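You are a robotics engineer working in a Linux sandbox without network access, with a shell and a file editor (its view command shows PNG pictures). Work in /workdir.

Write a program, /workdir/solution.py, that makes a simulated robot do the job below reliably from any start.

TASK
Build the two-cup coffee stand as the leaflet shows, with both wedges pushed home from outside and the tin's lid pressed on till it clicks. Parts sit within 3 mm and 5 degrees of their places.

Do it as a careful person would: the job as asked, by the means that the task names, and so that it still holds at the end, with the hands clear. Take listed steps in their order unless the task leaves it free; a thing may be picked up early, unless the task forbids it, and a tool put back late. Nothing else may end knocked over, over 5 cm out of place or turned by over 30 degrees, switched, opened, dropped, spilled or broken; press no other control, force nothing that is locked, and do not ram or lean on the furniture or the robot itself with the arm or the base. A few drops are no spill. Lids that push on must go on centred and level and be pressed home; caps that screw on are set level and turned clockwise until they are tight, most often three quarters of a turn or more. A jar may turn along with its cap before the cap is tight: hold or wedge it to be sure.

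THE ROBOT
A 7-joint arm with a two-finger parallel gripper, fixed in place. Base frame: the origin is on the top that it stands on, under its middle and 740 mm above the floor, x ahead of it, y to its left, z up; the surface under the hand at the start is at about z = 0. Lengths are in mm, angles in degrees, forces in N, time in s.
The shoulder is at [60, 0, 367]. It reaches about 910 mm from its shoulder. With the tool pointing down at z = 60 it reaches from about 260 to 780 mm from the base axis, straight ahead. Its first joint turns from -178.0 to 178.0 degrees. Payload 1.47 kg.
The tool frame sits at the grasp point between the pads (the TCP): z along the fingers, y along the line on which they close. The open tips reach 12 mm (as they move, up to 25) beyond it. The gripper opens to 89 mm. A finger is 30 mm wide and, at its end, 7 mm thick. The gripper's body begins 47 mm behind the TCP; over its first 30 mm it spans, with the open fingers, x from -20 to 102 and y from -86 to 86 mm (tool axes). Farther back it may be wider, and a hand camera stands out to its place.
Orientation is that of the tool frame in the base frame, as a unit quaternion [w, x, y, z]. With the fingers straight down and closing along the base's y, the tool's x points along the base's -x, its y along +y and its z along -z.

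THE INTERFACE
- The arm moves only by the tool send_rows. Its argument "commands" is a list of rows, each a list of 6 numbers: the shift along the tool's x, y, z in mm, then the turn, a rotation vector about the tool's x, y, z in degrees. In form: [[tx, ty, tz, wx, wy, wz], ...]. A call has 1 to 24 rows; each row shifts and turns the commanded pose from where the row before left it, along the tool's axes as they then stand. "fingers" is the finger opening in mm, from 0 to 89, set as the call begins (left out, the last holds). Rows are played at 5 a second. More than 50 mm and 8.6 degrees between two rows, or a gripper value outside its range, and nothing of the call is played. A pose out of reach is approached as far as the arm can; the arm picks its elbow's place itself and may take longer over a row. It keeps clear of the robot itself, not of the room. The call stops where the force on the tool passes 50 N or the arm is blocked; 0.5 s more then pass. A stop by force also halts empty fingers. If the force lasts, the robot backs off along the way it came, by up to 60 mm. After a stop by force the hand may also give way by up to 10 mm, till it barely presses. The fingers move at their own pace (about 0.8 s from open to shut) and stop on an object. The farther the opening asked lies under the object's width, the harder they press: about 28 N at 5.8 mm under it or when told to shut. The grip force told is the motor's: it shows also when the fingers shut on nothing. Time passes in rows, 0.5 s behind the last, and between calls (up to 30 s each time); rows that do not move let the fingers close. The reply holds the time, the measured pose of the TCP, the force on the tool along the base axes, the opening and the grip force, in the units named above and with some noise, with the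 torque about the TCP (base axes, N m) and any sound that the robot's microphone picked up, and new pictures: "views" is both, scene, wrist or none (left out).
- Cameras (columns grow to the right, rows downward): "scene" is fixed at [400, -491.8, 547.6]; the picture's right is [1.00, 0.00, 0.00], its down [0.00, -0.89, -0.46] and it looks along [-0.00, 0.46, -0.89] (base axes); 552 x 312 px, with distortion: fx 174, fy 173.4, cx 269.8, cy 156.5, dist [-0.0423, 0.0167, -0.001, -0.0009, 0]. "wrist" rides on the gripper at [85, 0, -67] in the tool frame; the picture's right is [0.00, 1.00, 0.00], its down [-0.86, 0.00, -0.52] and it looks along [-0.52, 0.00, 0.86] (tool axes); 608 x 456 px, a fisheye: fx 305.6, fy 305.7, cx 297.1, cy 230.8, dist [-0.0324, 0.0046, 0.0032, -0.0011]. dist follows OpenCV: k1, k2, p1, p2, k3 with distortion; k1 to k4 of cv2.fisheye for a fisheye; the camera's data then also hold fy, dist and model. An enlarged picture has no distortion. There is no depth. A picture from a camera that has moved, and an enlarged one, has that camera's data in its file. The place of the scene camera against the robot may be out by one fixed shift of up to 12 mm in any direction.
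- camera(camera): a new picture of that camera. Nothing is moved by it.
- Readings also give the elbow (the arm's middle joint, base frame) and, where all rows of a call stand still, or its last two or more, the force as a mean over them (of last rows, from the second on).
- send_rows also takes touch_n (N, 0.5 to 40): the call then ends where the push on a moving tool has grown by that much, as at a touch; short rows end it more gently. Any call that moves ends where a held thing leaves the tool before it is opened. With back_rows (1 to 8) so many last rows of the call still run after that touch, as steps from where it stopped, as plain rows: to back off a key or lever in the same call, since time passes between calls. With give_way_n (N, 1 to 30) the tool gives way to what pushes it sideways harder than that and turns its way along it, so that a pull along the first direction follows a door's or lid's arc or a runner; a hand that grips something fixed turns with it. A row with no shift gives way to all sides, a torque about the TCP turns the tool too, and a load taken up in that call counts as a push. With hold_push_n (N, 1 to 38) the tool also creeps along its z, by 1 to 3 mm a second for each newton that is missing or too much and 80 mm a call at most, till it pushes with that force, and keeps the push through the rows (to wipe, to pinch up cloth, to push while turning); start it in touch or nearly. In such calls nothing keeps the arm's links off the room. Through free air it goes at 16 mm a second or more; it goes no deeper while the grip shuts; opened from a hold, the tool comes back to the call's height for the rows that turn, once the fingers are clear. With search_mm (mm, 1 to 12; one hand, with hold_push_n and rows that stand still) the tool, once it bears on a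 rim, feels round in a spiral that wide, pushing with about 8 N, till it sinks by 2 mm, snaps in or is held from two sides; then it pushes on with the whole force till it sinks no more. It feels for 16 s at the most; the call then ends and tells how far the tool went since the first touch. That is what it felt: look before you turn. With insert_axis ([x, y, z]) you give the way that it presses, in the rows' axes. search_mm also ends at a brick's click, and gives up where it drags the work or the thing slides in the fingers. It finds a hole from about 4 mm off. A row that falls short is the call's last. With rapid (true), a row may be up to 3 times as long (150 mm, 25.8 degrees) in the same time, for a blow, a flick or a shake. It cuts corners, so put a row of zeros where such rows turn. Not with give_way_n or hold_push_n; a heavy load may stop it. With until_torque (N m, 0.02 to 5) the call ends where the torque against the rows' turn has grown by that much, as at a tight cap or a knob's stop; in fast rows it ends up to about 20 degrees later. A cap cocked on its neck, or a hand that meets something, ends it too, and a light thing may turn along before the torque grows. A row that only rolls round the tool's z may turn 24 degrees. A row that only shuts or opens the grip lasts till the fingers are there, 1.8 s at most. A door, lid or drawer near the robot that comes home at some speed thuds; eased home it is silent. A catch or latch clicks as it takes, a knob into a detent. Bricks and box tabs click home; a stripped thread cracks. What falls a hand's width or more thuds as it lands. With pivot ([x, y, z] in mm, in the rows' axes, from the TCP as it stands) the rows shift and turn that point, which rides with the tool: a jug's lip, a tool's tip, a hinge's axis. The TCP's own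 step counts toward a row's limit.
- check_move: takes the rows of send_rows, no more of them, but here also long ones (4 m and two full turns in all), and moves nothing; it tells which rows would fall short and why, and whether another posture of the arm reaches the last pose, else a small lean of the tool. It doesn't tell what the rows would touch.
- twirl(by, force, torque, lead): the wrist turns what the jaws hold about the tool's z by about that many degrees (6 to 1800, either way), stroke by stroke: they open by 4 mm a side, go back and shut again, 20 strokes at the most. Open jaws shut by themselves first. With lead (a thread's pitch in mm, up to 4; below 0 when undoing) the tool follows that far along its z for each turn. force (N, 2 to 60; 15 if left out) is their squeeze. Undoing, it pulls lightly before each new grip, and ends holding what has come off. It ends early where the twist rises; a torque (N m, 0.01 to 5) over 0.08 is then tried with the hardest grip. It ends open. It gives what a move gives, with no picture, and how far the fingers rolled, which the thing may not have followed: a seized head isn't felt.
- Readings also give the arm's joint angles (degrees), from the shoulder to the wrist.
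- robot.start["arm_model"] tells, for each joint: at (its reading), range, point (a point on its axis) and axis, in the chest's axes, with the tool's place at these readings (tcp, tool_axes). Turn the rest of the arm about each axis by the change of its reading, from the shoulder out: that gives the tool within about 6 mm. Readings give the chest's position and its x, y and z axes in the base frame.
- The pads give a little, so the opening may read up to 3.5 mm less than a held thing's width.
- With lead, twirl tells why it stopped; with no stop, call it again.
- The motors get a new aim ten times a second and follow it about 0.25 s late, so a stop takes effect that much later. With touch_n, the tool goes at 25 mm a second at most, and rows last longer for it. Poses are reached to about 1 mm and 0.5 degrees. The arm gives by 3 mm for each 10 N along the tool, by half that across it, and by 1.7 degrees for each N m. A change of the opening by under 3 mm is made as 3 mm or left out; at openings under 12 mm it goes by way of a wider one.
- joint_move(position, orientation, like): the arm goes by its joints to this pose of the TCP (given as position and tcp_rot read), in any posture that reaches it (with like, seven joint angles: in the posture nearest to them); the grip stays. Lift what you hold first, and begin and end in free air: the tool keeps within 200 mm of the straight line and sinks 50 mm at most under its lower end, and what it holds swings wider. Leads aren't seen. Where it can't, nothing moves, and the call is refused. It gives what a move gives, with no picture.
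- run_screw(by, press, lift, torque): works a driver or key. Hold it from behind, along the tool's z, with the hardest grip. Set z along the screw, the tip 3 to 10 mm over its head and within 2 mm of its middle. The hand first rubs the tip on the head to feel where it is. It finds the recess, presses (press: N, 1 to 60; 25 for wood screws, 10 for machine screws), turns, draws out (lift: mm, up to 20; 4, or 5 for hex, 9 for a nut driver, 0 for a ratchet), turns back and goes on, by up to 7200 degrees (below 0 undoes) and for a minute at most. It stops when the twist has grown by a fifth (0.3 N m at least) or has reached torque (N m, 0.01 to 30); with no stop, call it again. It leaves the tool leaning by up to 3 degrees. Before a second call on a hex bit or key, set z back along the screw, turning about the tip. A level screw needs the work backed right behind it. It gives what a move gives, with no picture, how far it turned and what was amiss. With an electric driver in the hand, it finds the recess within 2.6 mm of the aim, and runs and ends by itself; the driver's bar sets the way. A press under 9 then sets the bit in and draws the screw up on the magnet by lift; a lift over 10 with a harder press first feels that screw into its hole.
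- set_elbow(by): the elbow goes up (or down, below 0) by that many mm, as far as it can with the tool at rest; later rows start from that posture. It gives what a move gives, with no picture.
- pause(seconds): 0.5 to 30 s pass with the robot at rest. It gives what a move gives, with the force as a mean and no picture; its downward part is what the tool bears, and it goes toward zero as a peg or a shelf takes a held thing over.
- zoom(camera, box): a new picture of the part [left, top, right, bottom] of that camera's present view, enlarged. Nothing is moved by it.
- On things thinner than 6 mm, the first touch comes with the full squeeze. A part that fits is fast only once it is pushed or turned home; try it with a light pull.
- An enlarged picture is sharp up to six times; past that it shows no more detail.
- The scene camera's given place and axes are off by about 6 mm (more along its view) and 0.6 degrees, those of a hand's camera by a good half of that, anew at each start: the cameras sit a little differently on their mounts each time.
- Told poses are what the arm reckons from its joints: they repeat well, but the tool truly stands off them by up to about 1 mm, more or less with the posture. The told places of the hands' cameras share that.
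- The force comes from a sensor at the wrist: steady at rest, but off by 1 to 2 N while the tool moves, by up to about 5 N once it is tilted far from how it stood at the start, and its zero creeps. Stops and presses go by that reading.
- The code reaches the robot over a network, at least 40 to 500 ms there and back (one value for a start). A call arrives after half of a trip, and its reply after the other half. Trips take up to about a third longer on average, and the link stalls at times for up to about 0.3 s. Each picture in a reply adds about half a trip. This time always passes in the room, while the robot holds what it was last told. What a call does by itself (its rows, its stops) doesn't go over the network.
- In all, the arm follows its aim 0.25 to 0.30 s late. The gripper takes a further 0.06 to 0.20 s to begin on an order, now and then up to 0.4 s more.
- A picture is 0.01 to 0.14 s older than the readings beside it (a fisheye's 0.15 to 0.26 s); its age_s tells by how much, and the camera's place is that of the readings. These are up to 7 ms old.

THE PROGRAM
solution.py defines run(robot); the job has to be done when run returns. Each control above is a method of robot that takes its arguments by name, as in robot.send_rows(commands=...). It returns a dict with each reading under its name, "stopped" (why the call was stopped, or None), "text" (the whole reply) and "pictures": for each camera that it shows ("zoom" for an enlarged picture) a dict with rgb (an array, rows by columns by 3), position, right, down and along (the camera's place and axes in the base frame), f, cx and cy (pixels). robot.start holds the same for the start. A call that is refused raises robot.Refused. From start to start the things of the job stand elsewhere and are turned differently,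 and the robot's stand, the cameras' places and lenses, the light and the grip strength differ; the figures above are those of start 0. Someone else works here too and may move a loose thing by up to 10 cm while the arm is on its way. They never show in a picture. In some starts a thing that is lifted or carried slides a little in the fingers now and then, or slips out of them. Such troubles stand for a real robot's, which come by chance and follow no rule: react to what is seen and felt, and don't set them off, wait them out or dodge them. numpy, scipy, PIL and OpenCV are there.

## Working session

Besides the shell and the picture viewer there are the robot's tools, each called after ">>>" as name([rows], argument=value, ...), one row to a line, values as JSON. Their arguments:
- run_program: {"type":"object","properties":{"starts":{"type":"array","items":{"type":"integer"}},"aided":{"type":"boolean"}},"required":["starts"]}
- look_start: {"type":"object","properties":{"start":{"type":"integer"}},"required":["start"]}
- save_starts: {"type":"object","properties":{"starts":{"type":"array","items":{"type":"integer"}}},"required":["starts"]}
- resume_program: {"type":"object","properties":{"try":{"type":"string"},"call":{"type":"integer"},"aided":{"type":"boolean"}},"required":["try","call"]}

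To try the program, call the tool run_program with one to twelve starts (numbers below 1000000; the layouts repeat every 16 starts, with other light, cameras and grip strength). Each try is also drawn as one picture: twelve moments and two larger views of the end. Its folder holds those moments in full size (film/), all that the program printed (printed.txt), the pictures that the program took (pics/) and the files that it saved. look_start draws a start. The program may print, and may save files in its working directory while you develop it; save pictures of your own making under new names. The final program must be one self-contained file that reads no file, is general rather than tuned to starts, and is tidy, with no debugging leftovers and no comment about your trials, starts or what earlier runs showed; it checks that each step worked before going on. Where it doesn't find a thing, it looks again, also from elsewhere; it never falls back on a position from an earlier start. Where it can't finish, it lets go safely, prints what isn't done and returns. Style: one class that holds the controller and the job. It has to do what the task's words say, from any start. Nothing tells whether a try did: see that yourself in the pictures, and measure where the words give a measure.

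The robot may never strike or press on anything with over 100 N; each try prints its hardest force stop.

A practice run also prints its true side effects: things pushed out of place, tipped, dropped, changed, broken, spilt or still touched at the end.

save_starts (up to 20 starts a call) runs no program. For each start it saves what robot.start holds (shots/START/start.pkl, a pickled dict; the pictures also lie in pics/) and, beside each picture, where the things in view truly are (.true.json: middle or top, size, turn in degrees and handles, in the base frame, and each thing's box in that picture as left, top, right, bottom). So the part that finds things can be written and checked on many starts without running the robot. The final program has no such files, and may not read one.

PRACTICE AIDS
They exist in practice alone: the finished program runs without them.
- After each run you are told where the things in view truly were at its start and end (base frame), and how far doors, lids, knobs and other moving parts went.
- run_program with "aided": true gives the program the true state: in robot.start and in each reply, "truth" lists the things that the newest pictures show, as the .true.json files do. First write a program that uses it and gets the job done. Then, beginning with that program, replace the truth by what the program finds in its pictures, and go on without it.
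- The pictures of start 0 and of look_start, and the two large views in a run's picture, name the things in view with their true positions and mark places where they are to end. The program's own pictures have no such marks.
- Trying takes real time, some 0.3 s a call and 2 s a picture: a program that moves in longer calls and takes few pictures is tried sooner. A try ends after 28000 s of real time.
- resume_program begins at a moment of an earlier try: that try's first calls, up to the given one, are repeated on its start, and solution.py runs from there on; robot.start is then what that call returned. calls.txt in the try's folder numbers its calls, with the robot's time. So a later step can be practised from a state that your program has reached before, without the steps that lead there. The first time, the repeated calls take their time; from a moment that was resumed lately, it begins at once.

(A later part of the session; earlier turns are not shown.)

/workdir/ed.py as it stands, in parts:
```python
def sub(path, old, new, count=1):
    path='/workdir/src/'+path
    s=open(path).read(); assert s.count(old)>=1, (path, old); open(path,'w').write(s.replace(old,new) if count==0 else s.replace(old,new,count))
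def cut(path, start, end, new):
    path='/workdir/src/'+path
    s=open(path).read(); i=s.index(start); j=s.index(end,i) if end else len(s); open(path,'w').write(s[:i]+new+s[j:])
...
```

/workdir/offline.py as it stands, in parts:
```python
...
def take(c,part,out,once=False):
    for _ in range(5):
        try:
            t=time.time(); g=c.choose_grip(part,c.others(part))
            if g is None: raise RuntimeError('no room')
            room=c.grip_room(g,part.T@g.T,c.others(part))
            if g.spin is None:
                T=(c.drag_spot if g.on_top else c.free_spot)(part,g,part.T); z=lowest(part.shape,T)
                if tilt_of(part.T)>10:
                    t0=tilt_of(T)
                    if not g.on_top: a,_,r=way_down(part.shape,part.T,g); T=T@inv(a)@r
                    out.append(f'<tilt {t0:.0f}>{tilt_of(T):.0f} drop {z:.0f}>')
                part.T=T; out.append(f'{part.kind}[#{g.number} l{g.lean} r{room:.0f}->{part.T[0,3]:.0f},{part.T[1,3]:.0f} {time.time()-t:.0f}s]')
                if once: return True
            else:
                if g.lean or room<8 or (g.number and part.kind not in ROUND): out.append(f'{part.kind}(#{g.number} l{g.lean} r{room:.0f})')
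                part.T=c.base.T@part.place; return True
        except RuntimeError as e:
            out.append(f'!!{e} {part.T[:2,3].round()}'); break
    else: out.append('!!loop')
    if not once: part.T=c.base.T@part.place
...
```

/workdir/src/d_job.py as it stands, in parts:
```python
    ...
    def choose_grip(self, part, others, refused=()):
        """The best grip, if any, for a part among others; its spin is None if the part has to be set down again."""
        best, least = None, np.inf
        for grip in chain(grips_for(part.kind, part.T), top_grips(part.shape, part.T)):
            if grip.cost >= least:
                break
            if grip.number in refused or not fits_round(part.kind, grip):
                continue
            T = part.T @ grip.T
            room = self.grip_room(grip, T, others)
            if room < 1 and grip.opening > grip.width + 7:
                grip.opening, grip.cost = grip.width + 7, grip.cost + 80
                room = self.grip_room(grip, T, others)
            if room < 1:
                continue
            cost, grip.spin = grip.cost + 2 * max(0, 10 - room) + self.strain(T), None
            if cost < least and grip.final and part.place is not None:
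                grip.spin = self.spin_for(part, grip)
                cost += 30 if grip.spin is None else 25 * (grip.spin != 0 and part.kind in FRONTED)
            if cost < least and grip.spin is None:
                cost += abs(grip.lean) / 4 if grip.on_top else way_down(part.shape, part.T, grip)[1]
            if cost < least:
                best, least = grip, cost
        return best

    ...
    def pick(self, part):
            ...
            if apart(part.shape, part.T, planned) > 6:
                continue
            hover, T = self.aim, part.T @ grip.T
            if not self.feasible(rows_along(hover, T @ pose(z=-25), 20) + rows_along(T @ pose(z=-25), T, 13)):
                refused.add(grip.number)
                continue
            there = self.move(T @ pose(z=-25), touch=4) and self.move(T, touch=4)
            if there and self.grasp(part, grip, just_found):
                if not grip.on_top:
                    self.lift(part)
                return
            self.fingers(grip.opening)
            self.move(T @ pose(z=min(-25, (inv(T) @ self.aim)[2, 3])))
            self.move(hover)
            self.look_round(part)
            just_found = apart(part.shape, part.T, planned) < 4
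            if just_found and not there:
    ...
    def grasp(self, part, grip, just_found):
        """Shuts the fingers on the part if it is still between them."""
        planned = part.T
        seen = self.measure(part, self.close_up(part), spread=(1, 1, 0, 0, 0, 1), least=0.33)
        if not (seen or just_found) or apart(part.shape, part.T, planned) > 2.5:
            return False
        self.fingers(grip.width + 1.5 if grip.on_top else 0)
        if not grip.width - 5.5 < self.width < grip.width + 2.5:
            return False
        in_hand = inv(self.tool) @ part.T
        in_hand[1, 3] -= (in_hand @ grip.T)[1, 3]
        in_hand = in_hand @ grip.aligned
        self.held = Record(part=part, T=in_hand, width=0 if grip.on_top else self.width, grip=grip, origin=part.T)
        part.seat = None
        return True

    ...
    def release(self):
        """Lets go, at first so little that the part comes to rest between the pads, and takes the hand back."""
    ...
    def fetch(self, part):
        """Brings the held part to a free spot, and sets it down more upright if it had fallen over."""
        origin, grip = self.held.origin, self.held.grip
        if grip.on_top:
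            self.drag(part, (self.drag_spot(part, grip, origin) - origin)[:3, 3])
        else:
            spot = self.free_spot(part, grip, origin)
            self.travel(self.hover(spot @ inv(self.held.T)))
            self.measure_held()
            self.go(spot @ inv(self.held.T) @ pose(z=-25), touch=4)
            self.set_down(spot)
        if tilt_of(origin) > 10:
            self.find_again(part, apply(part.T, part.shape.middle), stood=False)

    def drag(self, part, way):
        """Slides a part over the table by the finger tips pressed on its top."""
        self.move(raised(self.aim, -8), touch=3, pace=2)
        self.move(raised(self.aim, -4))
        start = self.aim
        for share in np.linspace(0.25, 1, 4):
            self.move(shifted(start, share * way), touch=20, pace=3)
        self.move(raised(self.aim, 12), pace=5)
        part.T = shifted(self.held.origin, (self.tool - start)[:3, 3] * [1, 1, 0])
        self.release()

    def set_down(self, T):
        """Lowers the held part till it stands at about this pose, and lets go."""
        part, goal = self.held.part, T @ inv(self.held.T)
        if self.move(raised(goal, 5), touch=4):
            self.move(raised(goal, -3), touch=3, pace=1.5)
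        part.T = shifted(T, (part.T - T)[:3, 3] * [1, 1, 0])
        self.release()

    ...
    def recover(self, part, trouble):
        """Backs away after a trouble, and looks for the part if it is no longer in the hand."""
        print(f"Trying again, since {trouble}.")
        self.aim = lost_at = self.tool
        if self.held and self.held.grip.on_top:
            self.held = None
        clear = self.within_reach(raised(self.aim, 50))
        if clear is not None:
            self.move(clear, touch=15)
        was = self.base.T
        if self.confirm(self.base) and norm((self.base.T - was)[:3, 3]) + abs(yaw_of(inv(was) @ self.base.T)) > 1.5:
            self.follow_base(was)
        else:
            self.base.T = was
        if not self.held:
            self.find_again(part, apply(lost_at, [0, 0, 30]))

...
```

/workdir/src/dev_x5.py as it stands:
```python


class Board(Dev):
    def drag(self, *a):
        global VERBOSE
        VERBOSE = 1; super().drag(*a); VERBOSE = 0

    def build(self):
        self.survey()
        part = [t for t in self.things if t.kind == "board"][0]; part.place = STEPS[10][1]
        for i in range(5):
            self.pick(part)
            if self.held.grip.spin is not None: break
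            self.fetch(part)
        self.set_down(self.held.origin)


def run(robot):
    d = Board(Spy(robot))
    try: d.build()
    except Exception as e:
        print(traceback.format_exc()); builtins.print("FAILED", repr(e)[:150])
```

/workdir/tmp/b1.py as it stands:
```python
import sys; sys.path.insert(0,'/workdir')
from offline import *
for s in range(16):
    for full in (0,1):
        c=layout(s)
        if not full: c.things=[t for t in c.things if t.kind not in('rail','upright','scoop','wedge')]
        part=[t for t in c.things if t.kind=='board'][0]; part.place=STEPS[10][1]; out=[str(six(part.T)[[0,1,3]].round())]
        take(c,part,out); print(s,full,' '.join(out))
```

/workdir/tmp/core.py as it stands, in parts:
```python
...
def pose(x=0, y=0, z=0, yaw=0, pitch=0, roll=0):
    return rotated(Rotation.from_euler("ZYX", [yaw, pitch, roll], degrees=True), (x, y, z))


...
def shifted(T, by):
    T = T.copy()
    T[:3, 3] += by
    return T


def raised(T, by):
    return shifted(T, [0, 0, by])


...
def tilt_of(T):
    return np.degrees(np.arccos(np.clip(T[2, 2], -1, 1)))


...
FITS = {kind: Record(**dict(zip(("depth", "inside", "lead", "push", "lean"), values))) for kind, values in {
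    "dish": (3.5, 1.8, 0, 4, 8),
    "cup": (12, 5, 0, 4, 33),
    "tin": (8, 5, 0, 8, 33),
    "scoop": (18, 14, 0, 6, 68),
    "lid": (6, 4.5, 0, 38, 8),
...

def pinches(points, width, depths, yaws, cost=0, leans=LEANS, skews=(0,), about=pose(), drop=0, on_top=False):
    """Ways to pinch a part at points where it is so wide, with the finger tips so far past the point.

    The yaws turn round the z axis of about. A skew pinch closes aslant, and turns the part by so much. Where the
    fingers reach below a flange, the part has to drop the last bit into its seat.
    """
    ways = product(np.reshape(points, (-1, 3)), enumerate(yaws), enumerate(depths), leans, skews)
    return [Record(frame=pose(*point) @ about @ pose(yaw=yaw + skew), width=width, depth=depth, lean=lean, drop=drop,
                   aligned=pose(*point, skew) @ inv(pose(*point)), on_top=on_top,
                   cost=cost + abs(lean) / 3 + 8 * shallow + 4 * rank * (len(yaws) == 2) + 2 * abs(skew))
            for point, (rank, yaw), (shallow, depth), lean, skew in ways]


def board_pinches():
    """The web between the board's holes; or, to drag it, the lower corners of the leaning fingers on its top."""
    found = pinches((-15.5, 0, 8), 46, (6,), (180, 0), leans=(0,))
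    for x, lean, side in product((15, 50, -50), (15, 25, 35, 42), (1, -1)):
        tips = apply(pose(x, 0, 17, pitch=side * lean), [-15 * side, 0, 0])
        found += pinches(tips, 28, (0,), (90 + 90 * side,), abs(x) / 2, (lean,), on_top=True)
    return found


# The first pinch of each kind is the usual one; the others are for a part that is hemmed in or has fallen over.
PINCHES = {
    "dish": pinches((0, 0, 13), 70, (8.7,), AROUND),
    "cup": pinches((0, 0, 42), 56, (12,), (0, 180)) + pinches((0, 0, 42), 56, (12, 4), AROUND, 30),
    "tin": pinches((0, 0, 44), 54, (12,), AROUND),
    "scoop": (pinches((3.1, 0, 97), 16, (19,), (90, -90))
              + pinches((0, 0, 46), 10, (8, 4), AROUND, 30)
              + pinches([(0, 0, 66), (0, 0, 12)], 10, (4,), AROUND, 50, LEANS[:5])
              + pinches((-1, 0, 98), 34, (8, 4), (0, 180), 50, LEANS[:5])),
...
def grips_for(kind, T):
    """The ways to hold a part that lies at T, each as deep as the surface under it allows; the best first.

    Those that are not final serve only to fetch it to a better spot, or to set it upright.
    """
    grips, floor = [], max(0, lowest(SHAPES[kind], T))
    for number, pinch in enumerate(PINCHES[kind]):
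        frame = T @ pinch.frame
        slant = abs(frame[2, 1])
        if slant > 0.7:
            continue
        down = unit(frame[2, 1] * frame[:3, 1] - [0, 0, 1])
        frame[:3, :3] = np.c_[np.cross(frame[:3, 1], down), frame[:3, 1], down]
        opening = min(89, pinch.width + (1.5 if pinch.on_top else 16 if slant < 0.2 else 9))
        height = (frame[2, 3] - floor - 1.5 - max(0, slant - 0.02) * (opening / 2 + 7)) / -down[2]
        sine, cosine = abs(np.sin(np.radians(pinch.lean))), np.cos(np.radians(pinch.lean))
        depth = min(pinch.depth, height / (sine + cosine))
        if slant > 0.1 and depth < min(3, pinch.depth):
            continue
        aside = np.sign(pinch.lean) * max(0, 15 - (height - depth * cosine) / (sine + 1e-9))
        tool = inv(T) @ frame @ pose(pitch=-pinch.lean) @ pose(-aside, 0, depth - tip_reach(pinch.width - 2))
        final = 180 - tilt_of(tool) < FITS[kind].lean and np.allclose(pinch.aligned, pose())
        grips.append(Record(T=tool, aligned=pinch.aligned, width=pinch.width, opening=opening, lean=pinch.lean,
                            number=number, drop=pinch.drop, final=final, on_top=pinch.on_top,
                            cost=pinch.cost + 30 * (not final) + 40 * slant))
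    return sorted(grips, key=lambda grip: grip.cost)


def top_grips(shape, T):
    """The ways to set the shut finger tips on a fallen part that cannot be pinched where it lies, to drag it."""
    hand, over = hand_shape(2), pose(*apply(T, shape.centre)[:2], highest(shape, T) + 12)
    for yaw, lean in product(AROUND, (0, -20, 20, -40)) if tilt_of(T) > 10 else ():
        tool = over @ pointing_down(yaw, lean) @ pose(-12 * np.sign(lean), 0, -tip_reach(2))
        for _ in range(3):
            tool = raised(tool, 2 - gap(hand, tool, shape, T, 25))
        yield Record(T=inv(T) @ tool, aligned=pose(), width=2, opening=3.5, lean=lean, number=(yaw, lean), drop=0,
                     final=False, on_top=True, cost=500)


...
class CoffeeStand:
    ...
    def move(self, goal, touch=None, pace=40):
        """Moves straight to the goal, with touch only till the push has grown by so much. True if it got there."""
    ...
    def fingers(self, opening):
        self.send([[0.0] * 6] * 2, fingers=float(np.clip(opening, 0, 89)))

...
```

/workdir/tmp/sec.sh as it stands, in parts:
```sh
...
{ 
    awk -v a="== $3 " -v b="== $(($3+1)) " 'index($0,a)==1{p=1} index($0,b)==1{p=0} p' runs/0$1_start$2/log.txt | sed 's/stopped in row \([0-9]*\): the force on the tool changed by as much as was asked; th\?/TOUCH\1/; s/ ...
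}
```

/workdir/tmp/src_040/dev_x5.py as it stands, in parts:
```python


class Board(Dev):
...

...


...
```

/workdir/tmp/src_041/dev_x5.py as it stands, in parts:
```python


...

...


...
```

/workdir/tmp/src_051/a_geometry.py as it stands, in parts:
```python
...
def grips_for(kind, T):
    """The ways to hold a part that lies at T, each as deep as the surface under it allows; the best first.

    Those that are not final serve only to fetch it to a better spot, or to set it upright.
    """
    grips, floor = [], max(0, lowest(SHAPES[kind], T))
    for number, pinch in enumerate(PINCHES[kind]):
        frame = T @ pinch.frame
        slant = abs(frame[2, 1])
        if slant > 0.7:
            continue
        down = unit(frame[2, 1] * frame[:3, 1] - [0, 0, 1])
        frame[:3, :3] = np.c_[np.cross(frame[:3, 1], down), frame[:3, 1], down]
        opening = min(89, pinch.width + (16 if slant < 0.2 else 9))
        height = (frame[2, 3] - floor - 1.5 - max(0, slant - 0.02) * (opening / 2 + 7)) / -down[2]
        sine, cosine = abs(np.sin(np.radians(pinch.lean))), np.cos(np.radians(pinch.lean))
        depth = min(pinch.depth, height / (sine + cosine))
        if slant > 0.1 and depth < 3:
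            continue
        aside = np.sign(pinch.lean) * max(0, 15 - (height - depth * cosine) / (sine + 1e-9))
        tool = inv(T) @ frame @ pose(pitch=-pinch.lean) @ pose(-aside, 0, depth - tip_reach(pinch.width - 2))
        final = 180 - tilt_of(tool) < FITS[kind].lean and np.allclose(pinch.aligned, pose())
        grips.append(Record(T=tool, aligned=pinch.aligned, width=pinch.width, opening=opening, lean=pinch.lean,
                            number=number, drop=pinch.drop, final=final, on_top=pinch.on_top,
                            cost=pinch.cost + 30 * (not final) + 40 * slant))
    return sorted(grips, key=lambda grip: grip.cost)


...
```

```bash
cd /workdir && for s in 2 6 9; do echo S$s; awk '/grip board/{p=1} p' runs/060_start$s/log.txt | sed 's/ q\[[^]]*\]//; s/  */ /g; s/send_ //; s/stopped in row \([0-9]*\): the force on the tool changed.*/TOUCH\1/; s/{.stops so.*//' | grep -v "fingers\|REFUSED\|File\|\^\|Trace" | grep -v "{} p\[[^]]*, [0-9][0-9][0-9]\.[0-9]\]\|{} p\[[^]]*, [6-9][0-9]\.[0-9]\]" | cut -c1-150 | head -$((s==9?12:34)); done
```

```text
S2
 grip board #2 lean 15 yaw 178 spin None room 25.0
 v30 board ok 0.86 at [205.9 70.4 0. -1.7 0. -0. ] d [ 0.5 0.1 0. 0. 0. -0. ] TRUE[ 0.1 -0.4 -0. ] y0 t0/0
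 v31 board ok 0.79 at [206.5 70.9 0. -1.6 0. 0. ] d [0.6 0.5 0. 0. 0. 0.1] TRUE[-0.5 -0.9 -0. ] y0 t0/0
 drag spot [250. 150. 0. -1.6 0. 0. ] 0.4
 #88 t159.5 {'touch_n': 3} p[213.9, 70.5, 41.9] F[-0.3, 0.1, 0.3] w29.3/0.0 TOUCH5
 #89 t160.7 {} p[214.0, 70.6, 41.6] F[-0.9, -0.4, 16.4] w29.6/1.2 
 #90 t163.0 {'touch_n': 20} p[219.8, 84.5, 42.2] F[0.3, 0.1, 0.5] w29.3/0.0 stopped in row 8: the force on the tool passed its limit at 54 N (the read
 #91 t165.9 {'touch_n': 20} p[235.9, 106.4, 42.3] F[0.4, 0.2, 0.5] w29.6/0.0 TOUCH11
 #92 t168.8 {'touch_n': 20} p[243.2, 127.8, 42.2] F[0.1, 1.3, 2.4] w23.5/1.0 TOUCH10
 #93 t171.5 {'touch_n': 20} p[253.1, 143.4, 41.8] F[1.2, -1.1, 1.8] w29.6/0.1 TOUCH10
 #94 t173.1 {} p[252.9, 144.2, 53.6] F[0.1, 0.3, 0.2] w29.9/0.0 
 grip board #2 lean 15 yaw 178 spin None room 5.4
 v32 board ok 0.59 at [237.6 119.5 0. -1.8 0. 0. ] d [ -8.2 -25.6 -0. 0. -0. -0.2] TRUE[ -0.6 -14.5 -0. ] y0 t0/0
 grip board #2 lean 15 yaw 178 spin None room 10.7
 v33 board ok 0.82 at [237. 105.4 0. -1.9 0. 0. ] d [ -0.1 -14.1 0. 0. 0. -0. ] TRUE[-0. -0.4 -0. ] y0 t0/0
 grip board #2 lean 15 yaw 178 spin None room 12.3
 v34 board ok 0.85 at [237.2 105.2 0. -1.8 0. 0. ] d [ 0.2 -0.2 0. -0. -0. 0. ] TRUE[-0.2 -0.2 -0. ] y0 t0/0
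 #116 t212.4 {'touch_n': 4} p[250.9, 104.1, 69.2] F[0.2, -0.1, 0.5] w29.9/0.0 
 #117 t214.3 {'touch_n': 4} p[244.3, 104.9, 45.0] F[0.4, 0.0, 0.8] w29.9/0.1 
 v35 board ok 0.79 at [237.4 105.6 0. -1.8 0. 0. ] d [0.1 0.3 0. 0. 0. 0.1] TRUE[-0.4 -0.6 -0. ] y0 t0/0
 drag spot [250. 150. 0. -1.78 0. 0. ] 0.3
 #120 t218.0 {'touch_n': 3} p[245.2, 105.3, 42.3] F[0.3, 0.1, 0.5] w29.9/0.1 TOUCH5
 #121 t219.1 {} p[245.3, 105.3, 41.9] F[-1.5, -0.2, 14.5] w29.9/0.8 
 #122 t220.9 {'touch_n': 20} p[249.1, 115.3, 41.4] F[-0.2, -4.6, 14.4] w30.4/2.3 
 #123 t223.2 {'touch_n': 20} p[252.2, 127.4, 41.1] F[-1.2, -0.3, 11.7] w30.4/0.5 
 #124 t225.5 {'touch_n': 20} p[256.2, 139.2, 41.2] F[0.8, 0.4, 9.6] w30.4/0.0 
 #125 t227.7 {'touch_n': 20} p[258.8, 150.2, 41.3] F[-0.1, -0.2, 11.1] w30.4/0.2 
 #126 t229.3 {} p[257.7, 149.5, 50.5] F[0.0, -0.1, 0.5] w29.6/0.0 
 grip board #0 lean 0 yaw 178 spin 0 room 22.5
 v36 board ok 0.84 at [250.5 129.9 0. -0.8 0. 0. ] d [ 0.3 -20.1 0. -0. 0. 0.9] TRUE[-0.5 0.1 -0. ] y0 t0/0
 grip board #2 lean 15 yaw 179 spin None room 1.8
 v37 board ok 0.80 at [250.5 130.5 0. -0.9 0. 0. ] d [ 0. 0.5 0. 0. 0. -0.1] TRUE[-0.5 -0.5 -0. ] y0 t0/0
 #143 t261.4 {'touch_n': 4} p[264.2, 130.2, 69.4] F[0.5, 0.1, 0.4] w29.6/0.1 
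 #144 t263.4 {'touch_n': 4} p[257.8, 130.8, 45.0] F[0.3, -0.2, 0.4] w29.6/0.0 
S6
 grip board #2 lean 15 yaw -174 spin None room 25.0
 v30 board ok 0.93 at [218.1 66.8 -0. 6.1 -0. 0. ] d [ 1. -0.1 -0. 0. -0. 0.2] TRUE[-1.1 0.2 0. ] y0 t0/0
 v31 board ok 0.78 at [218.1 66.4 -0. 6. -0. 0. ] d [-0.1 -0.4 -0. 0. -0. -0.1] TRUE[-1.1 0.6 0. ] y0 t0/0
 drag spot [250. 150. -0. 6. -0. 0.] 0.3
 #86 t137.0 {'touch_n': 3} p[225.5, 67.4, 41.9] F[0.1, 0.0, 0.5] w29.2/0.2 TOUCH4
 #87 t138.0 {} p[225.6, 67.3, 41.6] F[-2.4, -0.7, 15.9] w29.7/1.0 
 #88 t141.0 {'touch_n': 20} p[235.1, 88.7, 41.3] F[0.6, -0.4, 11.5] w29.9/0.7 
 #89 t143.9 {'touch_n': 20} p[241.3, 109.6, 41.3] F[-1.4, -1.9, 13.1] w29.9/0.3 
 #90 t147.9 {'touch_n': 20} p[249.5, 130.3, 41.7] F[0.6, 0.1, 0.1] w29.2/0.0 TOUCH9
 #91 t150.3 {'touch_n': 20} p[258.7, 151.5, 41.5] F[0.8, -3.5, 9.8] w29.7/1.4 
 #92 t151.7 {} p[257.7, 151.2, 50.4] F[0.3, -0.3, 0.0] w29.2/0.0 
 grip board #0 lean 0 yaw -174 spin 0 room 20.2
 v32 board ok 0.60 at [248.1 124.6 -0. 9. -0. 0. ] d [ -5.2 -25. 0. 0. -0. 3.1] TRUE[ 0.9 -7.6 0. ] y0 t0/0
 grip board #2 lean 15 yaw -171 spin None room 3.8
 v33 board ok 0.96 at [249. 116.8 -0. 9.1 -0. 0. ] d [-0.3 -7.8 -0. 0. -0. 0.1] TRUE[-0. 0.2 0. ] y0 t0/0
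 grip board #2 lean 15 yaw -171 spin None room 2.8
 v34 board ok 0.97 at [249.5 117.2 -0. 9.1 -0. 0. ] d [ 0.5 0.2 -0. 0. -0. 0. ] TRUE[-0.5 -0.2 0. ] y0 t0/0
 v35 board ok 0.78 at [249.4 116.7 -0. 9.1 -0. 0. ] d [-0.2 -0.4 -0. 0. -0. -0. ] TRUE[-0.4 0.3 0. ] y0 t0/0
 drag spot [250. 150. -0. 9.11 -0. 0. ] 0.2
 #118 t192.5 {'touch_n': 3} p[256.6, 117.8, 41.8] F[0.4, 0.2, 0.1] w29.2/0.0 TOUCH4
 #119 t193.5 {} p[256.6, 117.9, 41.6] F[-2.0, -1.1, 14.1] w29.7/0.9 
 #120 t195.4 {'touch_n': 20} p[259.0, 127.1, 41.0] F[0.3, -0.1, 9.7] w29.7/0.5 
 #121 t197.3 {'touch_n': 20} p[259.2, 135.2, 40.8] F[-0.5, -0.4, 10.0] w29.9/0.6 
 #122 t199.2 {'touch_n': 20} p[258.3, 143.4, 41.2] F[-1.1, -0.4, 11.1] w30.4/0.5 
 #123 t201.2 {'touch_n': 20} p[259.7, 152.3, 41.1] F[0.9, -0.2, 12.1] w29.7/0.6 
 #124 t202.6 {} p[257.6, 150.9, 49.3] F[0.3, -0.2, -0.1] w29.2/0.1 
 grip board #0 lean 0 yaw -171 spin 0 room 18.1
 v36 board ok 0.94 at [253.7 138.8 -0. 10.2 -0. 0. ] d [ 1.5 -10.8 -0. 0. 0. 1.1] TRUE[-0.7 0.2 0. ] y0 t0/0
 grip board #2 lean 15 yaw -170 spin None room 4.1
 v37 board ok 0.88 at [253.6 139.4 -0. 10.2 -0. 0. ] d [-0. 0.6 -0. 0. -0. 0. ] TRUE[-0.6 -0.4 0. ] y0 t0/0
 v38 board MISS 0.06 at [253.6 139.5 -0. 9.9 -0. 0. ] d [-0. 0. 0. -0. 0. -0.3] TRUE[-96.6 18.5 0. ] y2 t0/0
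FIND AGAIN board [253.63 139.42 -0. 10.2 -0. 0. ] near [253.63 139.42 7. ]
 make_out v[39, 40] board at [254. 139. 7.] 1 -> 0.06 [260.1 140.5 -0. 9.9 -0.1 0. ] TRUE[-103.1 17.6 0. ] y2 t0/0 cpu 2
 make_out v[42, 43] board at [155. 161. 7.] 209 -> 0.80 [156.9 157.8 -0.3 11.4 0. -0. ] TRUE[0.1 0.2 0.3] y1 t0/0 cpu 11
S9
 grip board #2 lean 15 yaw -163 spin None room 25.0
 v30 board ok 0.98 at [220.3 111.9 0. 17.4 -0. -0. ] d [ 0.5 -0.1 0. -0. -0. 0. ] TRUE[-0.3 -0.9 -0. ] y1 t0/0
 v31 board ok 0.89 at [220.3 111.7 0. 17.4 -0. -0. ] d [-0.1 -0.2 0. 0. -0. 0.1] TRUE[-0.3 -0.7 -0. ] y1 t0/0
 drag spot [240. 250. 0. 17.44 -0. -0. ] 2.3
 #86 t150.3 {'touch_n': 3} p[227.3, 114.0, 42.1] F[-0.1, 0.4, 3.3] w29.6/0.1 TOUCH4
 #87 t151.4 {} p[227.4, 114.2, 41.9] F[-2.5, -0.2, 13.8] w30.0/1.0 
 #88 t154.7 {'touch_n': 20} p[230.6, 146.7, 41.7] F[-4.5, -3.8, 15.8] w29.6/1.1 
 #89 t157.9 {'touch_n': 20} p[238.5, 181.4, 41.7] F[1.0, -5.0, 13.3] w30.0/2.5 
 #90 t161.8 {'touch_n': 20} p[243.1, 217.8, 41.5] F[-0.5, -1.5, 13.7] w30.0/1.2 
 #91 t165.6 {'touch_n': 20} p[249.2, 253.2, 41.3] F[0.2, 0.0, 12.1] w30.4/0.8 
 #92 t167.1 {} p[246.9, 251.3, 49.2] F[0.0, 0.9, -0.3] w29.6/0.0 
 grip board #0 lean 0 yaw -163 spin 0 room 11.8
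```

```bash
cd /workdir && python - <<'E'
import sys; sys.path.insert(0,'/workdir')
from ed import *
cut(A,'def board_pinches():','# The first pinch','''def board_pinches():
    """The web between the board's holes, and the ways to drag it to where the hand can get at that.

    These are: from a hole to its back edge, the leaning fingers loose in both holes, or their tips on its top.
    """
    found = pinches((-15.5, 0, 8), 46, (6,), (180, 0), leans=(0,))
    found += pinches([(32, 45, 8), (32, -45, 8)], 51, (6,), (90, -90), 5, (0,), drags="pinched")
    found += pinches([(31.8, 45, 8), (31.8, -45, 8)], 51.5, (4.5,), (90, -90), 5, (6, -6), drags="pinched")
    for (x, z, lean), side in product(((6, 9.5, 25), (9, 11, 35), (10.5, 12.5, 45)), (-1, 1)):
        found += pinches((-15.5 + side * x, 0, z), 46, (0,), (90 - 90 * side,), 2 * side + 32, (lean,), drags="loose")
    for x, lean in product((20, 36), (15, 25, 35, 42)):
        z = 17 + 15 * np.sin(np.radians(lean))
        found += pinches((x, 0, z), 87, (0,), (180, 0), 55 + x / 5, (lean,), drags="on top")
    return found


''')
sub(A,'(1.5 if pinch.on_top else 16 if slant < 0.2 else 9)','(16 if slant < 0.2 else 9)')
sub(A,'drop=0, on_top=False):','drop=0, drags=None):')
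sub(A,'on_top=on_top,','drags=drags,')
sub(A,'''        final = 180 - tilt_of(tool) < FITS[kind].lean and np.allclose(pinch.aligned, pose())
''','''        final = 180 - tilt_of(tool) < FITS[kind].lean and np.allclose(pinch.aligned, pose()) and not pinch.drags
''')
sub(A,'on_top=pinch.on_top,','drags=pinch.drags,')
sub(A,'on_top=True, cost=500','drags="on top", cost=500')
sub(D,'if grip.on_top else way_down','if grip.drags else way_down')
sub(D,'if not grip.on_top:','if not grip.drags:')
sub(D,'''        self.fingers(grip.width + 1.5 if grip.on_top else 0)
''','''        firm = grip.drags in (None, "pinched")
        self.fingers(0 if firm else grip.width + 1.5)
''')
sub(D,'width=0 if grip.on_top else self.width','width=self.width * firm')
sub(D,'''        self.held = Record(part=part, T=in_hand, width=self.width * firm, grip=grip, origin=part.T)
        part.seat = None
''','''        self.held, part.seat = Record(part=part, T=in_hand, width=firm * self.width, grip=grip, origin=part.T), None
''')
sub(D,'        if grip.on_top:','        if grip.drags:')
sub(D,'self.held.grip.on_top','self.held.grip.drags')
cut(D,'''    def drag(self, part, way):''','''    def set_down''','''    def drag(self, part, way):
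        """Slides the held part over the table."""
        on_top = self.held.grip.drags == "on top"
        if on_top:
            self.move(raised(self.aim, -8), touch=3, pace=2)
        self.move(raised(self.aim, -3 if on_top else 3.5))
        start = self.aim
        for share in np.linspace(0.25, 1, 4):
            self.move(shifted(start, share * way), touch=12, pace=3)
        self.move(raised(self.aim, 12 if on_top else -3), pace=5)
        part.T = shifted(self.held.origin, (self.tool - start)[:3, 3] * [1, 1, 0])
        self.release()

''')
sub(D,'''        if self.held and self.held.grip.drags:
            self.held = None
''','''        if self.held and self.held.grip.drags:
            self.release()
''')
s=open('offline.py').read().replace('g.on_top','g.drags'); open('offline.py','w').write(s)
E
grep -n "on_top\|drags" src/d_job.py; sed -i 's/for full in (0,1)/for full in (0,)/' tmp/b1.py; python tmp/b1.py
```

```text
64:                cost += abs(grip.lean) / 4 if grip.drags else way_down(part.shape, part.T, grip)[1]
158:                if not grip.drags:
196:        firm = grip.drags in (None, "pinched")
259:        if grip.drags:
272:        on_top = self.held.grip.drags == "on top"
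273:        if on_top:
275:        self.move(raised(self.aim, -3 if on_top else 3.5))
279:        self.move(raised(self.aim, 12 if on_top else -3), pace=5)
468:        if self.held and self.held.grip.drags:
0 0 [226.  75. -13.] board[#2 l0 r25->250,140 0s]
1 0 [200.  83.   9.] board[#14 l25 r21->260,140 0s]
2 0 [206.  70.  -2.] board[#8 l6 r12->260,130 0s]
3 0 [234. 112. -15.] board[#2 l0 r25->250,150 0s]
4 0 [241.  97.   4.] board[#2 l0 r25->270,120 0s]
5 0 [217. 198. -25.] board[#2 l0 r25->230,230 1s]
6 0 [217.  67.   6.] board[#12 l6 r22->260,140 0s]
7 0 [220.  80. -17.] board[#2 l0 r25->250,170 0s]
8 0 [255. 139. -10.]
9 0 [220. 111.  18.] board[#10 l6 r25->250,150 2s]
10 0 [250. 107.  11.] board[#4 l0 r16->250,150 0s]
11 0 [247. 101.   7.] board[#4 l0 r22->260,140 0s]
12 0 [219. 123. -18.] board[#2 l0 r25->250,170 0s]
13 0 [216. 112.  -8.] board[#2 l0 r25->260,130 0s]
14 0 [221. 117.  11.] board[#2 l0 r15->250,150 0s]
15 0 [207. 125.   2.] board[#2 l0 r10->240,160 0s]
```

```bash
cd /workdir && ls && cat mk.sh && cat dev_x5.py && wc -l src/* && grep -n "drags" src/*.py
```

```text
__pycache__
basic.py
bench1.py
bench2.py
bench3.py
ed.py
eng.py
final.py
ikk.py
kin.py
log.sh
m1.py
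m2.py
m3.py
m4.py
m5.py
m6.py
m7.py
m8.py
m9.py
mk.sh
off2.py
offline.py
pics
runs
sheet.py
shots
solution.py
src
st.py
start0
tmp
tools.py
#!/bin/bash
# usage: mk.sh 'RESUME=None;STOP=99;...' [files]
cd /workdir/src
{ cat a_geometry.py b_vision.py b2_colour.py c_class.py d_job.py; echo; echo "RESUME=None;STOP=99;VERBOSE=0;SAVE=1;LAYOUT=0;WATCH=None;DROPS={};SEED=0;PERTURB={}"; echo "$1"
python - "$1" <<'P'
import sys,pickle,re,numpy as np
RESUME=None; exec(sys.argv[1])
if RESUME:
    S={}
    for run,call in RESUME if isinstance(RESUME,list) else [RESUME]:
        t=float(re.search(rf'call {call} t ([\d.]+)',open(f'/workdir/runs/{run}/log.txt').read())[1])
        S[t]=((run,call),open(f'/workdir/runs/{run}/state{call}.pkl','rb').read())
    print('STATES =',S)
    w=pickle.load(open('/workdir/shots/0/start.pkl','rb'))['pictures']['wrist']
    print('LENS =',{k:np.array(v).tolist() for k,v in w.items() if k!='rgb'})
P
cat dev.py ${2:-dev_run.py}; } > ../solution.py
python -m py_compile ../solution.pycat: dev_x5.py: No such file or directory
```

```bash
cd /workdir && ls src && cat src/dev_x5.py && wc -l src/* && grep -n "drags" src/*.py
```

```text
a_geometry.py
b2_colour.py
b_vision.py
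c_class.py
d_job.py
dev.py
dev_aided.py
dev_collect.py
dev_run.py
dev_x1.py
dev_x2.py
dev_x3.py
dev_x4.py
dev_x5.py
z_run.py


class Board(Dev):
    def drag(self, *a):
        global VERBOSE
        VERBOSE = 1; super().drag(*a); VERBOSE = 0

    def build(self):
        self.survey()
        part = [t for t in self.things if t.kind == "board"][0]; part.place = STEPS[10][1]
        for i in range(5):
            self.pick(part)
            if self.held.grip.spin is not None: break
            self.fetch(part)
        self.set_down(self.held.origin)


def run(robot):
    d = Board(Spy(robot))
    try: d.build()
    except Exception as e:
        print(traceback.format_exc()); builtins.print("FAILED", repr(e)[:150])
   526 src/a_geometry.py
   174 src/b2_colour.py
   118 src/b_vision.py
   491 src/c_class.py
   569 src/d_job.py
   136 src/dev.py
    56 src/dev_aided.py
    21 src/dev_collect.py
    62 src/dev_run.py
    30 src/dev_x1.py
    29 src/dev_x2.py
    17 src/dev_x3.py
    17 src/dev_x4.py
    22 src/dev_x5.py
     4 src/z_run.py
  2272 total
src/a_geometry.py:376:def pinches(points, width, depths, yaws, cost=0, leans=LEANS, skews=(0,), about=pose(), drop=0, drags=None):
src/a_geometry.py:384:                   aligned=pose(*point, skew) @ inv(pose(*point)), drags=drags,
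src/a_geometry.py:395:    found += pinches([(32, 45, 8), (32, -45, 8)], 51, (6,), (90, -90), 5, (0,), drags="pinched")
src/a_geometry.py:396:    found += pinches([(31.8, 45, 8), (31.8, -45, 8)], 51.5, (4.5,), (90, -90), 5, (6, -6), drags="pinched")
src/a_geometry.py:398:        found += pinches((-15.5 + side * x, 0, z), 46, (0,), (90 - 90 * side,), 2 * side + 32, (lean,), drags="loose")
src/a_geometry.py:401:        found += pinches((x, 0, z), 87, (0,), (180, 0), 55 + x / 5, (lean,), drags="on top")
src/a_geometry.py:462:        final = 180 - tilt_of(tool) < FITS[kind].lean and np.allclose(pinch.aligned, pose()) and not pinch.drags
src/a_geometry.py:464:                            number=number, drop=pinch.drop, final=final, drags=pinch.drags,
src/a_geometry.py:477:                     final=False, drags="on top", cost=500)
src/d_job.py:64:                cost += abs(grip.lean) / 4 if grip.drags else way_down(part.shape, part.T, grip)[1]
src/d_job.py:158:                if not grip.drags:
src/d_job.py:196:        firm = grip.drags in (None, "pinched")
src/d_job.py:259:        if grip.drags:
src/d_job.py:272:        on_top = self.held.grip.drags == "on top"
src/d_job.py:468:        if self.held and self.held.grip.drags:
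```

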